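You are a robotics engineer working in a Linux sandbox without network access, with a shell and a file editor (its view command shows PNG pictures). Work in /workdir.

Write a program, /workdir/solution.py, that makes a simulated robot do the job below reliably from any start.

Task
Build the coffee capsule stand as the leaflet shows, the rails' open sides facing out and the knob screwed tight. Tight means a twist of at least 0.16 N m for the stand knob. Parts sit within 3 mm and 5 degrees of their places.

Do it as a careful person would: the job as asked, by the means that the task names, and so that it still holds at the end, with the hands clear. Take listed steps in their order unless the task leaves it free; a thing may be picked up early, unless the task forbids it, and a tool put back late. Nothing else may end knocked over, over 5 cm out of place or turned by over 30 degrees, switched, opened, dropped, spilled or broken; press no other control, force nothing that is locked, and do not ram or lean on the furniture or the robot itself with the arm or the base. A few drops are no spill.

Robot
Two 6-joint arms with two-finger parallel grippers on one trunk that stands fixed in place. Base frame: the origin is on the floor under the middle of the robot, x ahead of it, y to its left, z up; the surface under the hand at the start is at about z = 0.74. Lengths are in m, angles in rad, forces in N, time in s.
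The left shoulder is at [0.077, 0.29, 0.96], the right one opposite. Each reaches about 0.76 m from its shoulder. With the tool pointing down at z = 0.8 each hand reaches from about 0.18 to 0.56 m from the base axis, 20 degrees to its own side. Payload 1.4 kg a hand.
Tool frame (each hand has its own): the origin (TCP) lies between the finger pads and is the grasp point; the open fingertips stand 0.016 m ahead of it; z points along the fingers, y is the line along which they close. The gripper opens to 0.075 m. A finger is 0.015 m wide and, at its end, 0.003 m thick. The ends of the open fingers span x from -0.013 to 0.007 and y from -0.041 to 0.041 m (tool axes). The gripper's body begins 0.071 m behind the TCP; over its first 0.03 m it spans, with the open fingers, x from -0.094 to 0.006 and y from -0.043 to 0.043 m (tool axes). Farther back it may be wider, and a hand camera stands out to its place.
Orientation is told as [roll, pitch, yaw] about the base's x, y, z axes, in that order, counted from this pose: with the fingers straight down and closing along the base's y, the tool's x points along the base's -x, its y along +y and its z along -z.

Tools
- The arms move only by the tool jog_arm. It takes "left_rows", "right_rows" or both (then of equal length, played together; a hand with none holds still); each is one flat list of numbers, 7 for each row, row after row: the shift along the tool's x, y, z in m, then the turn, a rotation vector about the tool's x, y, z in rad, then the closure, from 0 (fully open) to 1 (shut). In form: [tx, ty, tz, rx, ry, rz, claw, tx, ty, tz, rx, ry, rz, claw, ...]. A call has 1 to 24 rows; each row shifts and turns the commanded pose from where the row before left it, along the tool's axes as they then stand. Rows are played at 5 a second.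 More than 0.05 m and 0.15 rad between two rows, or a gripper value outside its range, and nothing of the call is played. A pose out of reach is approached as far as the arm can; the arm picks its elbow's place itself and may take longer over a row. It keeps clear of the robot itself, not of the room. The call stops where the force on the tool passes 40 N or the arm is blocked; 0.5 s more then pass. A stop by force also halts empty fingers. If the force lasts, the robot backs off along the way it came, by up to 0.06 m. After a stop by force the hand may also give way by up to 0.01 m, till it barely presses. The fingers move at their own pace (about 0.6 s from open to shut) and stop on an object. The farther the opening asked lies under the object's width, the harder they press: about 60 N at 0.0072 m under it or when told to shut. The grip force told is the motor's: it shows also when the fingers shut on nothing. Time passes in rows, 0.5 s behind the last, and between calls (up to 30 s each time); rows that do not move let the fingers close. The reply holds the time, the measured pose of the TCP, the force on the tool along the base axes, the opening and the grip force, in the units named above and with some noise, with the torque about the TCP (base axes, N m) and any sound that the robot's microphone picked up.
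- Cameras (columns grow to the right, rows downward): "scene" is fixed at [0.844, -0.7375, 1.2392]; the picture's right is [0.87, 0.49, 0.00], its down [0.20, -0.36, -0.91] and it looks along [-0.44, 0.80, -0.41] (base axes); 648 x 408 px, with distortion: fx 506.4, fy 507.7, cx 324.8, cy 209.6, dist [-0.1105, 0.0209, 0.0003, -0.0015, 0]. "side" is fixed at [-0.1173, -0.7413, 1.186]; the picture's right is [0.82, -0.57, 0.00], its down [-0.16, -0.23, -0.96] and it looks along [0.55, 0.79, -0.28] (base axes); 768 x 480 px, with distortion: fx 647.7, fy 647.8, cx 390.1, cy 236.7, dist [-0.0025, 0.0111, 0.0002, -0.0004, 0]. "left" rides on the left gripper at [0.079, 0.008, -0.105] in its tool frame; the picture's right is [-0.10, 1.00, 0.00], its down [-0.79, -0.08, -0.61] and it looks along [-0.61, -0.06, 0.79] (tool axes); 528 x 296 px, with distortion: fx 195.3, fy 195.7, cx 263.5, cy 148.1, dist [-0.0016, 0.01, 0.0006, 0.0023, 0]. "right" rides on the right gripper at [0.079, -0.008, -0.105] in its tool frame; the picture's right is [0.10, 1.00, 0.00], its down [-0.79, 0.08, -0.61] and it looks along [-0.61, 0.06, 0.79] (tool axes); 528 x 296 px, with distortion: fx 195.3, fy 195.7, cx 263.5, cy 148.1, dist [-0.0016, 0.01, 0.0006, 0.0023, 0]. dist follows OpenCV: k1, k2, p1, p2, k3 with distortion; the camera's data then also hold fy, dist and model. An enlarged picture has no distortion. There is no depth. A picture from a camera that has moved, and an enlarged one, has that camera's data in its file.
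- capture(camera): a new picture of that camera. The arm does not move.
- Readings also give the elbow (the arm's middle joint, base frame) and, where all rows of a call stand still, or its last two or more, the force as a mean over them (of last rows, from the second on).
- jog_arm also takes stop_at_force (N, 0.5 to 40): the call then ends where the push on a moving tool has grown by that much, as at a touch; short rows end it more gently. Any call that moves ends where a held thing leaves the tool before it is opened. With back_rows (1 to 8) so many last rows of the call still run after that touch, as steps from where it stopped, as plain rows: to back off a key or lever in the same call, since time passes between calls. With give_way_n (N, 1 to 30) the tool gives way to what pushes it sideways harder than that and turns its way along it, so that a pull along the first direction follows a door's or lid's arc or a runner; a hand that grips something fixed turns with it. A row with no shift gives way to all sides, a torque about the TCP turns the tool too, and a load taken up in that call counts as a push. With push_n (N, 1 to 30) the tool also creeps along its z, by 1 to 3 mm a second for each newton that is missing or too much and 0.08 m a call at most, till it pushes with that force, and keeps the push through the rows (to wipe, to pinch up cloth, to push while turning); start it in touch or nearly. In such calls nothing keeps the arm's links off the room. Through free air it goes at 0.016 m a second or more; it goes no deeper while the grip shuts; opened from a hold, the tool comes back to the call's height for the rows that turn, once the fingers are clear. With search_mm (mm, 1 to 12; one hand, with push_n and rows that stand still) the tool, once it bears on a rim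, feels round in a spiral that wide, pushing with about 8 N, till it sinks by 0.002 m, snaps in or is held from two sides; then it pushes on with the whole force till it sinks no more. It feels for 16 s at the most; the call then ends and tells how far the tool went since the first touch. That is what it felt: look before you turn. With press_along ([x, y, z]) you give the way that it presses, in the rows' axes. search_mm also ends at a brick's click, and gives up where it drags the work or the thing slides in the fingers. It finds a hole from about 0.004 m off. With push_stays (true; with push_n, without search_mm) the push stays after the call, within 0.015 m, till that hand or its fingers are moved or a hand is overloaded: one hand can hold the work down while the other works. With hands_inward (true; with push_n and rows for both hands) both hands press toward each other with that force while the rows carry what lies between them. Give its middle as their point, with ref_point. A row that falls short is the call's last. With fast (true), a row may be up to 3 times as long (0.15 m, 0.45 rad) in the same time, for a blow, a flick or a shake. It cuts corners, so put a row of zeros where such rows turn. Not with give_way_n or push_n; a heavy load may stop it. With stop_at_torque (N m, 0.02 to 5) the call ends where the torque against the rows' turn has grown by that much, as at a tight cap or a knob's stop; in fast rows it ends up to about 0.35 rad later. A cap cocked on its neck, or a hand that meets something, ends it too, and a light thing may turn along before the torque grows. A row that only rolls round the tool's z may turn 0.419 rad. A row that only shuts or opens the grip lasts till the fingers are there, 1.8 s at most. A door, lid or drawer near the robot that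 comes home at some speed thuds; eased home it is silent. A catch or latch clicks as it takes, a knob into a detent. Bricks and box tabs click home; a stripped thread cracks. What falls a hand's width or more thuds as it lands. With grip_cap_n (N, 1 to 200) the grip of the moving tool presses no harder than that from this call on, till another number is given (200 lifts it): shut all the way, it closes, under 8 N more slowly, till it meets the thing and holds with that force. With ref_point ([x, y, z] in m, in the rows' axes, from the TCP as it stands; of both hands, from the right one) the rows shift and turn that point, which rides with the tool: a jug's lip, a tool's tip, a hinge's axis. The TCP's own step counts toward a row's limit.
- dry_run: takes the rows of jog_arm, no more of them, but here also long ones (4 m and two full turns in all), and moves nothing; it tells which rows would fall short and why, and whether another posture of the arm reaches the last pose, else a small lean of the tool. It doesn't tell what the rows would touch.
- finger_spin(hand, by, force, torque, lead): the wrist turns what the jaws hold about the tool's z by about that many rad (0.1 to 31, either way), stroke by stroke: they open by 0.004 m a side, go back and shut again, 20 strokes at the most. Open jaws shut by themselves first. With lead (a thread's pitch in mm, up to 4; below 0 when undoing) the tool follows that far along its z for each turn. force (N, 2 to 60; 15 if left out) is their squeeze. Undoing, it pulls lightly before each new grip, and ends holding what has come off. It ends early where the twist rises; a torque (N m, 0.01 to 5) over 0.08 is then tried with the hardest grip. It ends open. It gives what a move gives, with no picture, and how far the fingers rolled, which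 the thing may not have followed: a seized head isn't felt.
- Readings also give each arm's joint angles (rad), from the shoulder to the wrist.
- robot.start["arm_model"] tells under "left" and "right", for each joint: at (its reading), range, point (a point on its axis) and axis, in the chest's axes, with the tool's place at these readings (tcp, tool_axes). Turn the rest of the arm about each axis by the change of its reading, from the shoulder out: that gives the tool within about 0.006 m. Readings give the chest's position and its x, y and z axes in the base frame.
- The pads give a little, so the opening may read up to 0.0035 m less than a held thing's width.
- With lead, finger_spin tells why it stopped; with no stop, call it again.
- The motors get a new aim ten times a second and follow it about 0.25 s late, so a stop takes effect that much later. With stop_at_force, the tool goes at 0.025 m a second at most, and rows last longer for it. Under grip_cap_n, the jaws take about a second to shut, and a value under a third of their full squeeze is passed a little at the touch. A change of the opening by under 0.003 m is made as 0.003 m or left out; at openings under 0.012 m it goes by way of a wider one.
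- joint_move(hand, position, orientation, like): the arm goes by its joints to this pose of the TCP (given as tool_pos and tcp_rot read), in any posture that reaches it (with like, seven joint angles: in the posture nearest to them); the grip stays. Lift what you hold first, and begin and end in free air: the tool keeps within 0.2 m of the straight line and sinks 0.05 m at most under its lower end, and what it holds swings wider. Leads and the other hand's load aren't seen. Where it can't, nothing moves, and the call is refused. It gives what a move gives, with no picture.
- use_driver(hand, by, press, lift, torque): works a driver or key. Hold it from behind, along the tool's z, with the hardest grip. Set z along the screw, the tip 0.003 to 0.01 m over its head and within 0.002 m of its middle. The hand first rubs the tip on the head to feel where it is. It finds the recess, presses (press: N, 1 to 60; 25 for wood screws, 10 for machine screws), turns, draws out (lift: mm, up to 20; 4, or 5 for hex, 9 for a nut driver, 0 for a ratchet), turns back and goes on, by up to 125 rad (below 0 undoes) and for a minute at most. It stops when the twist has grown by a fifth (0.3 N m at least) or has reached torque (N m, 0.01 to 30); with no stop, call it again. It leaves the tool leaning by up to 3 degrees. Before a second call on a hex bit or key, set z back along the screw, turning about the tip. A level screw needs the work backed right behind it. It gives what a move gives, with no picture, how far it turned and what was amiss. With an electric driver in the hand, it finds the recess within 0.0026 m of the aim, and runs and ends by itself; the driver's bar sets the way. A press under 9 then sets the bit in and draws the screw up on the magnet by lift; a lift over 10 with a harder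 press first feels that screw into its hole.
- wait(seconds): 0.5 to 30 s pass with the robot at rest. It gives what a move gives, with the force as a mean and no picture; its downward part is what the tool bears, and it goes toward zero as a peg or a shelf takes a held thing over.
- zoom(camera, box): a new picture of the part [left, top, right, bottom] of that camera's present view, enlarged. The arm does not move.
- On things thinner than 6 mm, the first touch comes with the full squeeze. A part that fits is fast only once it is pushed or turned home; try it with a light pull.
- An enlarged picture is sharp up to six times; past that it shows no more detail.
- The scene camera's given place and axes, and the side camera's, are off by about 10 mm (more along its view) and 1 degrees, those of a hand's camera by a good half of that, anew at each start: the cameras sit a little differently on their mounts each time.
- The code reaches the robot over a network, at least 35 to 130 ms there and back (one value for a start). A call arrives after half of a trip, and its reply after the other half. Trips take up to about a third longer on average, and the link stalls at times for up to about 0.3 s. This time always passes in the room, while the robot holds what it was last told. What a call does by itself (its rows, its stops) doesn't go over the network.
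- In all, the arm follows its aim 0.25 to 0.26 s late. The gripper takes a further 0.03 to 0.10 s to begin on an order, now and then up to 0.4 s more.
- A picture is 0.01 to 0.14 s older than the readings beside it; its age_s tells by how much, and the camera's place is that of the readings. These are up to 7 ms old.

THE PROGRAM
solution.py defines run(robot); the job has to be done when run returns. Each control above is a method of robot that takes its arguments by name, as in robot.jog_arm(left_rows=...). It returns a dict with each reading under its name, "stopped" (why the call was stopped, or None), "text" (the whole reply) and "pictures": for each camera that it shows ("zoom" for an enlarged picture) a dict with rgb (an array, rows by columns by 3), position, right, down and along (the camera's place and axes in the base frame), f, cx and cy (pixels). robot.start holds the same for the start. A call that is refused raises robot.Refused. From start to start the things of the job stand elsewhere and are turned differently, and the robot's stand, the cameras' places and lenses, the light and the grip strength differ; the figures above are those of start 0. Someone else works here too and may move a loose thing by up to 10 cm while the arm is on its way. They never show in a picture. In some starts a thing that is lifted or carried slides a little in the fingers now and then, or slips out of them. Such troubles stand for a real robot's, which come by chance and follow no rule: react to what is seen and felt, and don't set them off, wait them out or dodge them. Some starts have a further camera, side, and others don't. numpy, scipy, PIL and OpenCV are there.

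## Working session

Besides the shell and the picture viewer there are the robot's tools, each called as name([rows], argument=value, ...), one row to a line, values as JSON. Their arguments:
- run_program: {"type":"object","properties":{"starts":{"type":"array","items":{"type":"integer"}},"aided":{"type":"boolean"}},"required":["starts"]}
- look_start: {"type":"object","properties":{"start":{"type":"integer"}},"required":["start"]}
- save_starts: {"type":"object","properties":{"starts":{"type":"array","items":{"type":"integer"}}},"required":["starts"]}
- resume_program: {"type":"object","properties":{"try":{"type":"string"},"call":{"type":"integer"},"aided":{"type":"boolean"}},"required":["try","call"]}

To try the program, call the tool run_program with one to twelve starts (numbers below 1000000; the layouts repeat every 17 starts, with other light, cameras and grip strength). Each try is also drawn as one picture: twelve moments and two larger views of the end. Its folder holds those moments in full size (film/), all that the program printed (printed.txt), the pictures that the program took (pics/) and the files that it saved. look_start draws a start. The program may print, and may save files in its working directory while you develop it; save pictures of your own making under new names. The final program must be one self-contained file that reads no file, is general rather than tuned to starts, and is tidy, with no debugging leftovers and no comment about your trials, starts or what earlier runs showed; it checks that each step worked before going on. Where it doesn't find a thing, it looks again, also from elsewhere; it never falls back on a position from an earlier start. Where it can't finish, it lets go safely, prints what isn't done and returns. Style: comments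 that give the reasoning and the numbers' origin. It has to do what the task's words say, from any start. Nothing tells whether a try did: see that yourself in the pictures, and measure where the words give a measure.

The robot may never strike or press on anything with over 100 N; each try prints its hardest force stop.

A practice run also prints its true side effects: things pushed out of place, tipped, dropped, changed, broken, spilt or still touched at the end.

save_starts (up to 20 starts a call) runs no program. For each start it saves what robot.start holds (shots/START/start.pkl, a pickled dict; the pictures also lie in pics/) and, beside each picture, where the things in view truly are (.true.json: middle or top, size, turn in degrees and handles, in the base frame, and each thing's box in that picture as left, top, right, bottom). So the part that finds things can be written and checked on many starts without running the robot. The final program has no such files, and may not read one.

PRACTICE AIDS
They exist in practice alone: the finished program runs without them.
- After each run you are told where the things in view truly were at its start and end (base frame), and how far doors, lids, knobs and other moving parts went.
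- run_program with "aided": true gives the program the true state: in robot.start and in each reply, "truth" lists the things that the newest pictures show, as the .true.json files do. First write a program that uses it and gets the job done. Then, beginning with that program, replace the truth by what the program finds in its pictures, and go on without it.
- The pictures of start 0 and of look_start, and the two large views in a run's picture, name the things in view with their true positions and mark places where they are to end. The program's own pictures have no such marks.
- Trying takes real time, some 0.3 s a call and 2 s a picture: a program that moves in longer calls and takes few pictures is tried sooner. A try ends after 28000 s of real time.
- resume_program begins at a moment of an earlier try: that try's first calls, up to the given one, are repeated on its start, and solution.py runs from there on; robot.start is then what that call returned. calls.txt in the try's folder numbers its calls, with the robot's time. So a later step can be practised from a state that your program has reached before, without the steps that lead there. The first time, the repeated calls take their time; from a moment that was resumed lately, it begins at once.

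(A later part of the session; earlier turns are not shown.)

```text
truly, at the end (base frame, m): black stand disc middle [0.51, -0.05, 0.789], turned 165.0 degrees; capsule rail middle [0.521, -0.01, 0.845], turned 163.0 degrees; capsule rail middle [0.499, -0.09, 0.845], turned -15.0 degrees; capsule rail middle [0.55, -0.06, 0.845], turned 75.0 degrees; capsule rail middle [0.47, -0.038, 0.845], turned -107.0 degrees; cream stand disc middle [0.51, -0.05, 0.915], turned -15.0 degrees; stand knob middle [0.51, -0.05, 0.94], turned -112.0 degrees; letter box door of flat 8 middle [0.342, -0.646, 1.007], turned to 0.0 degrees (shut 0.0, open 88.0); letter flap of flat 8 middle [0.342, -0.646, 1.04], turned to -0.0 degrees (shut 0.0, open 80.0); letter box lock of flat 8 middle [0.242, -0.66, 0.99], turned to 0.0 degrees (shut 0.0, open 90.0); letter box door of flat 6 middle [0.342, -0.646, 1.132], turned to 0.0 degrees (shut 0.0, open 88.0); letter box lock of flat 6 middle [0.242, -0.66, 1.115], turned to 0.0 degrees (shut 0.0, open 90.0); letter flap of flat 6 middle [0.342, -0.646, 1.165], turned to -0.0 degrees (shut 0.0, open 80.0); letter box lock of flat 7 middle [0.512, -0.66, 0.99], turned to 0.0 degrees (shut 0.0, open 90.0); letter box lock of flat 5 middle [0.512, -0.66, 1.115], turned to 0.0 degrees (shut 0.0, open 90.0); letter box door of flat 7 middle [0.612, -0.646, 1.007], turned to 0.0 degrees (shut 0.0, open 88.0)
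truly, parts that move: letter box door of flat 8 turns from 0 (shut) to 88 (open) degrees: 0 at the start, 0 to 0 on the way, 0 at the end; letter flap of flat 8 turns from 0 (shut) to 80 (open) degrees: -0 at the start, -0 to -0 on the way, -0 at the end; letter box lock of flat 8 turns from 0 (shut) to 90 (open) degrees: 0 at the start, 0 to 0 on the way, 0 at the end; letter box door of flat 6 turns from 0 (shut) to 88 (open) degrees: 0 at the start, 0 to 0 on the way, 0 at the end; letter box lock of flat 6 turns from 0 (shut) to 90 (open) degrees: 0 at the start, 0 to 0 on the way, 0 at the end; letter flap of flat 6 turns from 0 (shut) to 80 (open) degrees: -0 at the start, -0 to -0 on the way, -0 at the end; letter box door of flat 7 turns from 0 (shut) to 88 (open) degrees: 0 at the start, 0 to 0 on the way, 0 at the end; letter box lock of flat 7 turns from 0 (shut) to 90 (open) degrees: 0 at the start, 0 to 0 on the way, 0 at the end

start 119: the program ran to its end; ended at 778 s after 654 calls; force stops 0; side effects: none; picture: runs/029_start119/film.png
truly, at the start (base frame, m): thrust bearing middle [0.356, 0.107, 0.756], turned -151.0 degrees; black stand disc middle [0.329, 0.349, 0.764], turned 13.0 degrees; capsule rail middle [0.478, -0.17, 0.821], turned -90.0 degrees; capsule rail middle [0.478, -0.27, 0.821], turned -90.0 degrees; capsule rail middle [0.378, -0.17, 0.821], turned -90.0 degrees; capsule rail middle [0.378, -0.27, 0.821], turned -90.0 degrees; cream stand disc middle [0.51, 0.168, 0.764], turned 46.0 degrees; stand knob middle [0.31, -0.046, 0.763], turned -175.0 degrees; green work board middle [0.43, 0.0, 0.752], turned -90.0 degrees; capsule stand foot middle [0.46, 0.0, 0.845], turned -90.0 degrees; capsule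 stand leaflet middle [0.73, -0.064, 0.873], turned -85.0 degrees
truly, at the end (base frame, m): thrust bearing middle [0.46, 0.0, 0.772], turned -177.0 degrees; black stand disc middle [0.46, 0.001, 0.789], turned 81.0 degrees; capsule rail middle [0.466, 0.042, 0.845], turned 170.0 degrees; capsule rail middle [0.454, -0.041, 0.845], turned -9.0 degrees; capsule rail middle [0.501, -0.005, 0.845], turned 81.0 degrees; capsule rail middle [0.419, 0.007, 0.845], turned -100.0 degrees; cream stand disc middle [0.46, 0.0, 0.915], turned -9.0 degrees; stand knob middle [0.46, 0.0, 0.94], turned -137.0 degrees; letter box door of flat 8 middle [0.292, -0.596, 1.007], turned to 0.0 degrees (shut 0.0, open 88.0); letter flap of flat 8 middle [0.292, -0.596, 1.04], turned to -0.0 degrees (shut 0.0, open 80.0); letter box door of flat 6 middle [0.292, -0.596, 1.132], turned to 0.0 degrees (shut 0.0, open 88.0); letter box lock of flat 8 middle [0.192, -0.61, 0.99], turned to 0.0 degrees (shut 0.0, open 90.0); letter box lock of flat 7 middle [0.462, -0.61, 0.99], turned to 0.0 degrees (shut 0.0, open 90.0); letter box lock of flat 5 middle [0.462, -0.61, 1.115], turned to 0.0 degrees (shut 0.0, open 90.0); letter box door of flat 7 middle [0.562, -0.596, 1.007], turned to 0.0 degrees (shut 0.0, open 88.0); letter flap of flat 7 middle [0.562, -0.596, 1.04], turned to -0.0 degrees (shut 0.0, open 80.0)
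truly, parts that move: letter box door of flat 8 turns from 0 (shut) to 88 (open) degrees: 0 at the start, 0 to 0 on the way, 0 at the end; letter flap of flat 8 turns from 0 (shut) to 80 (open) degrees: -0 at the start, -0 to -0 on the way, -0 at the end; letter box door of flat 6 turns from 0 (shut) to 88 (open) degrees: 0 at the start, 0 to 0 on the way, 0 at the end; letter box lock of flat 8 turns from 0 (shut) to 90 (open) degrees: 0 at the start, 0 to 0 on the way, 0 at the end; letter box lock of flat 7 turns from 0 (shut) to 90 (open) degrees: 0 at the start, 0 to 0 on the way, 0 at the end; letter box lock of flat 5 turns from 0 (shut) to 90 (open) degrees: 0 at the start, 0 to 0 on the way, 0 at the end; letter box lock of flat 6 turns from 0 (shut) to 90 (open) degrees: 0 at the start, 0 to 0 on the way, 0 at the end; letter box door of flat 7 turns from 0 (shut) to 88 (open) degrees: 0 at the start, 0 to 0 on the way, 0 at the end

start 120: the program ran to its end; ended at 534 s after 578 calls; force stops 0; side effects: none; picture: runs/029_start120/film.png
truly, at the start (base frame, m): thrust bearing middle [0.355, 0.085, 0.756], turned 68.0 degrees; black stand disc middle [0.241, 0.007, 0.764], turned -177.0 degrees; capsule rail middle [0.428, -0.22, 0.821], turned -90.0 degrees; capsule rail middle [0.428, -0.32, 0.821], turned -90.0 degrees; capsule rail middle [0.328, -0.22, 0.821], turned -90.0 degrees; capsule rail middle [0.328, -0.32, 0.821], turned -90.0 degrees; cream stand disc middle [0.519, 0.2, 0.764], turned 68.0 degrees; stand knob middle [0.277, -0.123, 0.763], turned -122.0 degrees; letter box door of flat 8 middle [0.242, -0.646, 1.007], turned to 0.0 degrees (shut 0.0, open 88.0); letter flap of flat 8 middle [0.242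, -0.646, 1.04], turned to -0.0 degrees (shut 0.0, open 80.0); letter box lock of flat 8 middle [0.142, -0.66, 0.99], turned to 0.0 degrees (shut 0.0, open 90.0); letter box door of flat 6 middle [0.242, -0.646, 1.132], turned to 0.0 degrees (shut 0.0, open 88.0); letter box lock of flat 7 middle [0.412, -0.66, 0.99], turned to 0.0 degrees (shut 0.0, open 90.0); letter box lock of flat 6 middle [0.142, -0.66, 1.115], turned to 0.0 degrees (shut 0.0, open 90.0); letter flap of flat 6 middle [0.242, -0.646, 1.165], turned to -0.0 degrees (shut 0.0, open 80.0); letter box lock of flat 5 middle [0.412, -0.66, 1.115], turned to 0.0 degrees (shut 0.0, open 90.0)
truly, at the end (base frame, m): thrust bearing middle [0.41, -0.05, 0.772], turned 36.0 degrees; black stand disc middle [0.41, -0.05, 0.789], turned -98.0 degrees; capsule rail middle [0.416, -0.009, 0.845], turned 173.0 degrees; capsule rail middle [0.404, -0.091, 0.845], turned -9.0 degrees; capsule rail middle [0.451, -0.056, 0.845], turned 81.0 degrees; capsule rail middle [0.369, -0.044, 0.845], turned -99.0 degrees; cream stand disc middle [0.41, -0.05, 0.915], turned -8.0 degrees; stand knob middle [0.453, -0.069, 0.925], turned -69.0 degrees; letter box door of flat 8 middle [0.242, -0.646, 1.007], turned to 0.0 degrees (shut 0.0, open 88.0); letter flap of flat 8 middle [0.242, -0.646, 1.04], turned to -0.0 degrees (shut 0.0, open 80.0); letter box lock of flat 7 middle [0.412, -0.66, 0.99], turned to 0.0 degrees (shut 0.0, open 90.0); letter box door of flat 6 middle [0.242, -0.646, 1.132], turned to 0.0 degrees (shut 0.0, open 88.0); letter flap of flat 6 middle [0.242, -0.646, 1.165], turned to -0.0 degrees (shut 0.0, open 80.0); letter box lock of flat 8 middle [0.142, -0.66, 0.99], turned to 0.0 degrees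 (shut 0.0, open 90.0); letter box lock of flat 5 middle [0.412, -0.66, 1.115], turned to 0.0 degrees (shut 0.0, open 90.0); letter box lock of flat 6 middle [0.142, -0.66, 1.115], turned to 0.0 degrees (shut 0.0, open 90.0)
truly, parts that move: letter box door of flat 8 turns from 0 (shut) to 88 (open) degrees: 0 at the start, 0 to 0 on the way, 0 at the end; letter flap of flat 8 turns from 0 (shut) to 80 (open) degrees: -0 at the start, -0 to -0 on the way, -0 at the end; letter box lock of flat 8 turns from 0 (shut) to 90 (open) degrees: 0 at the start, 0 to 0 on the way, 0 at the end; letter box door of flat 6 turns from 0 (shut) to 88 (open) degrees: 0 at the start, 0 to 0 on the way, 0 at the end; letter box lock of flat 7 turns from 0 (shut) to 90 (open) degrees: 0 at the start, 0 to 0 on the way, 0 at the end; letter box lock of flat 6 turns from 0 (shut) to 90 (open) degrees: 0 at the start, 0 to 0 on the way, 0 at the end; letter flap of flat 6 turns from 0 (shut) to 80 (open) degrees: -0 at the start, -0 to -0 on the way, -0 at the end; letter box lock of flat 5 turns from 0 (shut) to 90 (open) degrees: 0 at the start, 0 to 0 on the way, 0 at the end

start 121: the program ran to its end; ended at 1178 s after 799 calls; force stops 0; side effects: none; picture: runs/029_start121/film.png
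truly, at the start (base frame, m): thrust bearing middle [0.34, -0.196, 0.756], turned 88.0 degrees; black stand disc middle [0.351, 0.08, 0.764], turned 125.0 degrees; capsule rail middle [0.528, -0.17, 0.821], turned -90.0 degrees; capsule rail middle [0.528, -0.27, 0.821], turned -90.0 degrees; capsule rail middle [0.428, -0.17, 0.821], turned -90.0 degrees; capsule rail middle [0.428, -0.27, 0.821], turned -90.0 degrees; cream stand disc middle [0.516, 0.296, 0.764], turned 145.0 degrees; stand knob middle [0.407, -0.069, 0.763], turned 50.0 degrees; letter box lock of flat 8 middle [0.242, -0.61, 0.99], turned to 0.0 degrees (shut 0.0, open 90.0); letter box door of flat 8 middle [0.342, -0.596, 1.007], turned to 0.0 degrees (shut 0.0, open 88.0); letter flap of flat 8 middle [0.342, -0.596, 1.04], turned to -0.0 degrees (shut 0.0, open 80.0); letter box lock of flat 6 middle [0.242, -0.61, 1.115], turned to 0.0 degrees (shut 0.0, open 90.0); letter box door of flat 6 middle [0.342, -0.596, 1.132], turned to 0.0 degrees (shut 0.0, open 88.0); letter flap of flat 6 middle [0.342, -0.596, 1.165], turned to -0.0 degrees (shut 0.0, open 80.0); letter box lock of flat 7 middle [0.512, -0.61, 0.99], turned to 0.0 degrees (shut 0.0, open 90.0); green work board middle [0.48, 0.0, 0.752], turned -90.0 degrees
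truly, at the end (base frame, m): thrust bearing middle [0.51, 0.0, 0.772], turned 110.0 degrees; black stand disc middle [0.51, 0.0, 0.789], turned -101.0 degrees; capsule rail middle [0.518, 0.041, 0.845], turned 168.0 degrees; capsule rail middle [0.469, 0.008, 0.845], turned -103.0 degrees; capsule rail middle [0.551, -0.007, 0.845], turned 80.0 degrees; capsule rail middle [0.503, -0.041, 0.845], turned 169.0 degrees; cream stand disc middle [0.51, 0.0, 0.915], turned 79.0 degrees; stand knob middle [0.51, 0.0, 0.94], turned 52.0 degrees; letter box door of flat 8 middle [0.342, -0.596, 1.007], turned to 0.0 degrees (shut 0.0, open 88.0); letter flap of flat 8 middle [0.342, -0.596, 1.04], turned to -0.0 degrees (shut 0.0, open 80.0); letter box lock of flat 8 middle [0.242, -0.61, 0.99], turned to 0.0 degrees (shut 0.0, open 90.0); letter box door of flat 6 middle [0.342, -0.596, 1.132], turned to 0.0 degrees (shut 0.0, open 88.0); letter box lock of flat 6 middle [0.242, -0.61, 1.115], turned to 0.0 degrees (shut 0.0, open 90.0); letter flap of flat 6 middle [0.342, -0.596, 1.165], turned to -0.0 degrees (shut 0.0, open 80.0); letter box lock of flat 7 middle [0.512, -0.61, 0.99], turned to 0.0 degrees (shut 0.0, open 90.0); letter box lock of flat 5 middle [0.512, -0.61, 1.115], turned to 0.0 degrees (shut 0.0, open 90.0)
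truly, parts that move: letter box lock of flat 8 turns from 0 (shut) to 90 (open) degrees: 0 at the start, 0 to 0 on the way, 0 at the end; letter box door of flat 8 turns from 0 (shut) to 88 (open) degrees: 0 at the start, 0 to 0 on the way, 0 at the end; letter flap of flat 8 turns from 0 (shut) to 80 (open) degrees: -0 at the start, -0 to -0 on the way, -0 at the end; letter box lock of flat 6 turns from 0 (shut) to 90 (open) degrees: 0 at the start, 0 to 0 on the way, 0 at the end; letter box door of flat 6 turns from 0 (shut) to 88 (open) degrees: 0 at the start, 0 to 0 on the way, 0 at the end; letter flap of flat 6 turns from 0 (shut) to 80 (open) degrees: -0 at the start, -0 to -0 on the way, -0 at the end; letter box lock of flat 7 turns from 0 (shut) to 90 (open) degrees: 0 at the start, 0 to 0 on the way, 0 at the end; letter box lock of flat 5 turns from 0 (shut) to 90 (open) degrees: 0 at the start, 0 to 0 on the way, 0 at the end

start 122: the program ran to its end; ended at 980 s after 751 calls; force stops 0; side effects: none; picture: runs/029_start122/film.png
truly, at the start (base frame, m): thrust bearing middle [0.293, 0.039, 0.756], turned 18.0 degrees; black stand disc middle [0.312, 0.236, 0.764], turned -122.0 degrees; capsule rail middle [0.478, -0.17, 0.821], turned -90.0 degrees; capsule rail middle [0.478, -0.27, 0.821], turned -90.0 degrees; capsule rail middle [0.378, -0.17, 0.821], turned -90.0 degrees; capsule rail middle [0.378, -0.27, 0.821], turned -90.0 degrees; cream stand disc middle [0.579, 0.186, 0.764], turned -132.0 degrees; stand knob middle [0.368, -0.019, 0.763], turned 144.0 degrees; letter box door of flat 8 middle [0.292, -0.596, 1.007], turned to 0.0 degrees (shut 0.0, open 88.0); letter flap of flat 8 middle [0.292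, -0.596, 1.04], turned to -0.0 degrees (shut 0.0, open 80.0); letter box lock of flat 8 middle [0.192, -0.61, 0.99], turned to 0.0 degrees (shut 0.0, open 90.0); letter box door of flat 6 middle [0.292, -0.596, 1.132], turned to 0.0 degrees (shut 0.0, open 88.0); letter box lock of flat 6 middle [0.192, -0.61, 1.115], turned to 0.0 degrees (shut 0.0, open 90.0); letter flap of flat 6 middle [0.292, -0.596, 1.165], turned to -0.0 degrees (shut 0.0, open 80.0); letter box lock of flat 7 middle [0.462, -0.61, 0.99], turned to 0.0 degrees (shut 0.0, open 90.0); letter box lock of flat 5 middle [0.462, -0.61, 1.115], turned to 0.0 degrees (shut 0.0, open 90.0)
truly, at the end (base frame, m): thrust bearing middle [0.461, 0.001, 0.772], turned -22.0 degrees; black stand disc middle [0.461, 0.001, 0.789], turned -8.0 degrees; capsule rail middle [0.467, 0.042, 0.845], turned 171.0 degrees; capsule rail middle [0.455, -0.04, 0.845], turned -8.0 degrees; capsule rail middle [0.502, -0.005, 0.845], turned 82.0 degrees; capsule rail middle [0.42, 0.007, 0.845], turned -99.0 degrees; cream stand disc middle [0.461, 0.001, 0.915], turned 172.0 degrees; stand knob middle [0.461, 0.001, 0.94], turned 142.0 degrees; letter box door of flat 8 middle [0.292, -0.596, 1.007], turned to 0.0 degrees (shut 0.0, open 88.0); letter flap of flat 8 middle [0.292, -0.596, 1.04], turned to -0.0 degrees (shut 0.0, open 80.0); letter box lock of flat 8 middle [0.192, -0.61, 0.99], turned to 0.0 degrees (shut 0.0, open 90.0); letter box door of flat 6 middle [0.292, -0.596, 1.132], turned to 0.0 degrees (shut 0.0, open 88.0); letter flap of flat 6 middle [0.292, -0.596, 1.165], turned to -0.0 degrees (shut 0.0, open 80.0); letter box lock of flat 6 middle [0.192, -0.61, 1.115], turned to 0.0 degrees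 (shut 0.0, open 90.0); letter box lock of flat 7 middle [0.462, -0.61, 0.99], turned to 0.0 degrees (shut 0.0, open 90.0); letter box lock of flat 5 middle [0.462, -0.61, 1.115], turned to 0.0 degrees (shut 0.0, open 90.0)
truly, parts that move: letter box door of flat 8 turns from 0 (shut) to 88 (open) degrees: 0 at the start, 0 to 0 on the way, 0 at the end; letter flap of flat 8 turns from 0 (shut) to 80 (open) degrees: -0 at the start, -0 to -0 on the way, -0 at the end; letter box lock of flat 8 turns from 0 (shut) to 90 (open) degrees: 0 at the start, 0 to 0 on the way, 0 at the end; letter box door of flat 6 turns from 0 (shut) to 88 (open) degrees: 0 at the start, 0 to 0 on the way, 0 at the end; letter box lock of flat 6 turns from 0 (shut) to 90 (open) degrees: 0 at the start, 0 to 0 on the way, 0 at the end; letter flap of flat 6 turns from 0 (shut) to 80 (open) degrees: -0 at the start, -0 to -0 on the way, -0 at the end; letter box lock of flat 7 turns from 0 (shut) to 90 (open) degrees: 0 at the start, 0 to 0 on the way, 0 at the end; letter box lock of flat 5 turns from 0 (shut) to 90 (open) degrees: 0 at the start, 0 to 0 on the way, 0 at the end

start 124: the program ran to its end; ended at 910 s after 697 calls; force stops 0; side effects: none; picture: runs/029_start124/film.png
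truly, at the start (base frame, m): thrust bearing middle [0.265, 0.11, 0.754], turned 53.0 degrees; black stand disc middle [0.355, 0.326, 0.764], turned -123.0 degrees; capsule rail middle [0.478, -0.17, 0.821], turned -90.0 degrees; capsule rail middle [0.478, -0.27, 0.821], turned -90.0 degrees; capsule rail middle [0.378, -0.17, 0.821], turned -90.0 degrees; capsule rail middle [0.378, -0.27, 0.821], turned -90.0 degrees; cream stand disc middle [0.563, 0.188, 0.764], turned -116.0 degrees; stand knob middle [0.351, 0.084, 0.763], turned -80.0 degrees; capsule stand foot middle [0.46, 0.0, 0.845], turned -90.0 degrees; green work board middle [0.43, 0.0, 0.752], turned -90.0 degrees
truly, at the end (base frame, m): thrust bearing middle [0.46, 0.0, 0.772], turned -104.0 degrees; black stand disc middle [0.461, 0.001, 0.789], turned -98.0 degrees; capsule rail middle [0.466, 0.042, 0.845], turned 171.0 degrees; capsule rail middle [0.455, -0.041, 0.845], turned -8.0 degrees; capsule rail middle [0.502, -0.005, 0.845], turned 82.0 degrees; capsule rail middle [0.419, 0.006, 0.845], turned -99.0 degrees; cream stand disc middle [0.461, 0.0, 0.915], turned -98.0 degrees; stand knob middle [0.461, 0.0, 0.94], turned -79.0 degrees; letter box door of flat 8 middle [0.292, -0.596, 1.007], turned to 0.0 degrees (shut 0.0, open 88.0); letter flap of flat 8 middle [0.292, -0.596, 1.04], turned to -0.0 degrees (shut 0.0, open 80.0); letter box door of flat 6 middle [0.292, -0.596, 1.132], turned to 0.0 degrees (shut 0.0, open 88.0); letter box lock of flat 7 middle [0.462, -0.61, 0.99], turned to 0.0 degrees (shut 0.0, open 90.0); letter box door of flat 7 middle [0.562, -0.596, 1.007], turned to 0.0 degrees (shut 0.0, open 88.0); letter flap of flat 7 middle [0.562, -0.596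, 1.04], turned to -0.0 degrees (shut 0.0, open 80.0); letter box door of flat 5 middle [0.562, -0.596, 1.132], turned to 0.0 degrees (shut 0.0, open 88.0); letter flap of flat 5 middle [0.562, -0.596, 1.165], turned to -0.0 degrees (shut 0.0, open 80.0)
truly, parts that move: letter box lock of flat 7 turns from 0 (shut) to 90 (open) degrees: 0 at the start, 0 to 0 on the way, 0 at the end; letter box door of flat 7 turns from 0 (shut) to 88 (open) degrees: 0 at the start, 0 to 0 on the way, 0 at the end; letter flap of flat 7 turns from 0 (shut) to 80 (open) degrees: -0 at the start, -0 to -0 on the way, -0 at the end; letter box door of flat 8 turns from 0 (shut) to 88 (open) degrees: 0 at the start, 0 to 0 on the way, 0 at the end; letter flap of flat 8 turns from 0 (shut) to 80 (open) degrees: -0 at the start, -0 to -0 on the way, -0 at the end; letter box door of flat 6 turns from 0 (shut) to 88 (open) degrees: 0 at the start, 0 to 0 on the way, 0 at the end; letter box lock of flat 8 turns from 0 (shut) to 90 (open) degrees: 0 at the start, 0 to 0 on the way, 0 at the end; letter box lock of flat 5 turns from 0 (shut) to 90 (open) degrees: 0 at the start, 0 to 0 on the way, 0 at the end
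```

```bash
cd /workdir && ./lg2 029 150 22
```

```text
== 029_start111 0 be138 bl188 ra238 ra288 ra332 ra376 st382 st409 cr449 kn704 
[409] stand_up . (6s)
[697] tighten 0.30 friction 0.05 
The stand is built; the knob took 0.30 N m.
== 029_start113 0 be102 st121 bl174 ra218 ra270 ra323 ra372 st397 cr442 st613 st696 st717 kn796 
 [97] heard: thud
 [116] stopped in row 4 (left hand): the held thing left the tool; the commanded pose is now the measured one
[116] TROUBLE the left arm stopped: stopped in row 4 (left hand): the held thing left the tool; the commanded pose is now the measured one play<move<t
Trying again: the left arm stopped: stopped in row 4 (left hand): the held thing left the tool; the commanded pose is now the measured one.
[397] stand_up . (3s)
[608] TROUBLE the knob is not where it should be sight<sight_knob<screw<mount
[691] TROUBLE the knob is not where it should be sight<sight_knob<screw
[712] TROUBLE the knob is not where it should be sight<sight_knob<screw
[789] tighten 0.28 friction 0.05 
The stand is built; the knob took 0.28 N m.
== 029_start114 0 be91 bl140 ra185 ra227 ra274 ra317 st342 cr397 kn664 
[342] stand_up . (4s)
[657] tighten 0.32 friction 0.05 
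The stand is built; the knob took 0.32 N m.
== 029_start115 0 st60 be112 bl191 ra241 ra290 ra336 ra387 st393 st419 cr485 kn764 
 [55] stopped in row 4 (left hand): the held thing left the tool; the commanded pose is now the measured one
[55] TROUBLE the left arm stopped: stopped in row 4 (left hand): the held thing left the tool; the commanded pose is now the measured one play<move<ri
Trying again: the left arm stopped: stopped in row 4 (left hand): the held thing left the tool; the commanded pose is now the measured one.
[419] stand_up . (6s)
[757] tighten 0.29 friction 0.05 
The stand is built; the knob took 0.29 N m.
== 029_start116 0 be114 bl165 ra212 ra255 ra298 ra350 cr394 kn649 
[642] tighten 0.29 friction 0.055 
The stand is built; the knob took 0.29 N m.
== 029_start117 0 be77 bl125 ra174 ra226 ra274 ra315 st340 st346 st373 cr416 kn669 
[340] stand_up . (4s)
[373] stand_up . (5s)
[662] tighten 0.29 friction 0.05 
The stand is built; the knob took 0.29 N m.
== 029_start118 0 be128 bl174 ra220 ra268 ra310 ra356 st385 st391 st418 cr469 kn724 
[385] stand_up . (4s)
[418] stand_up . (5s)
[717] tighten 0.28 friction 0.06 
The stand is built; the knob took 0.28 N m.
== 029_start119 0 be87 bl140 ra186 ra236 ra282 ra323 st329 st356 cr401 kn653 
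[356] stand_up . (6s)
[646] tighten 0.29 friction 0.055 
The stand is built; the knob took 0.29 N m.
== 029_start120 0 be84 bl133 ra178 ra221 ra262 ra307 st328 cr380 st423 
 [321] stopped in row 6 (left hand): the held thing left the tool; the commanded pose is now the measured one
[321] TROUBLE the left arm stopped: stopped in row 6 (left hand): the held thing left the tool; the commanded pose is now the measured one play<move<t
Trying again: the left arm stopped: stopped in row 6 (left hand): the held thing left the tool; the commanded pose is now the measured one.
[418] TROUBLE the knob is not where it should be sight<sight_knob<screw<mount
Stopped, as the knob is nowhere to be seen. Not done: knob
== 029_start121 0 be89 bl144 ra188 ra234 st256 ra329 ra421 st427 st452 cr500 kn798 
 [249] stopped in row 6 (right hand): the held thing left the tool; the commanded pose is now the measured one
[249] TROUBLE the right arm stopped: stopped in row 6 (right hand): the held thing left the tool; the commanded pose is now the measured one play<move
Trying again: the right arm stopped: stopped in row 6 (right hand): the held thing left the tool; the commanded pose is now the measured one.
[452] stand_up . (6s)
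[748] tighten 0.06 friction 0.05 
[791] tighten 0.30 friction 0.05 
The stand is built; the knob took 0.30 N m.
== 029_start122 0 be101 bl170 ra221 ra266 ra316 ra356 st382 st388 st415 st436 cr482 kn750 
[382] stand_up . (4s)
[415] stand_up . (6s)
 [429] heard: thud | stopped in row 6 (left hand): the held thing left the tool; the commanded pose is now the measured one
[429] TROUBLE the left arm stopped: stopped in row 6 (left hand): the held thing left the tool; the commanded pose is now the measured one play<move<t
Trying again: the left arm stopped: stopped in row 6 (left hand): the held thing left the tool; the commanded pose is now the measured one.
[743] tighten 0.29 friction 0.055 
The stand is built; the knob took 0.29 N m.
== 029_start124 0 be87 bl138 ra192 ra247 ra294 ra336 st363 st369 st396 cr438 kn696 
[363] stand_up . (4s)
[396] stand_up . (6s)
[689] tighten 0.31 friction 0.05 
The stand is built; the knob took 0.31 N m.
```

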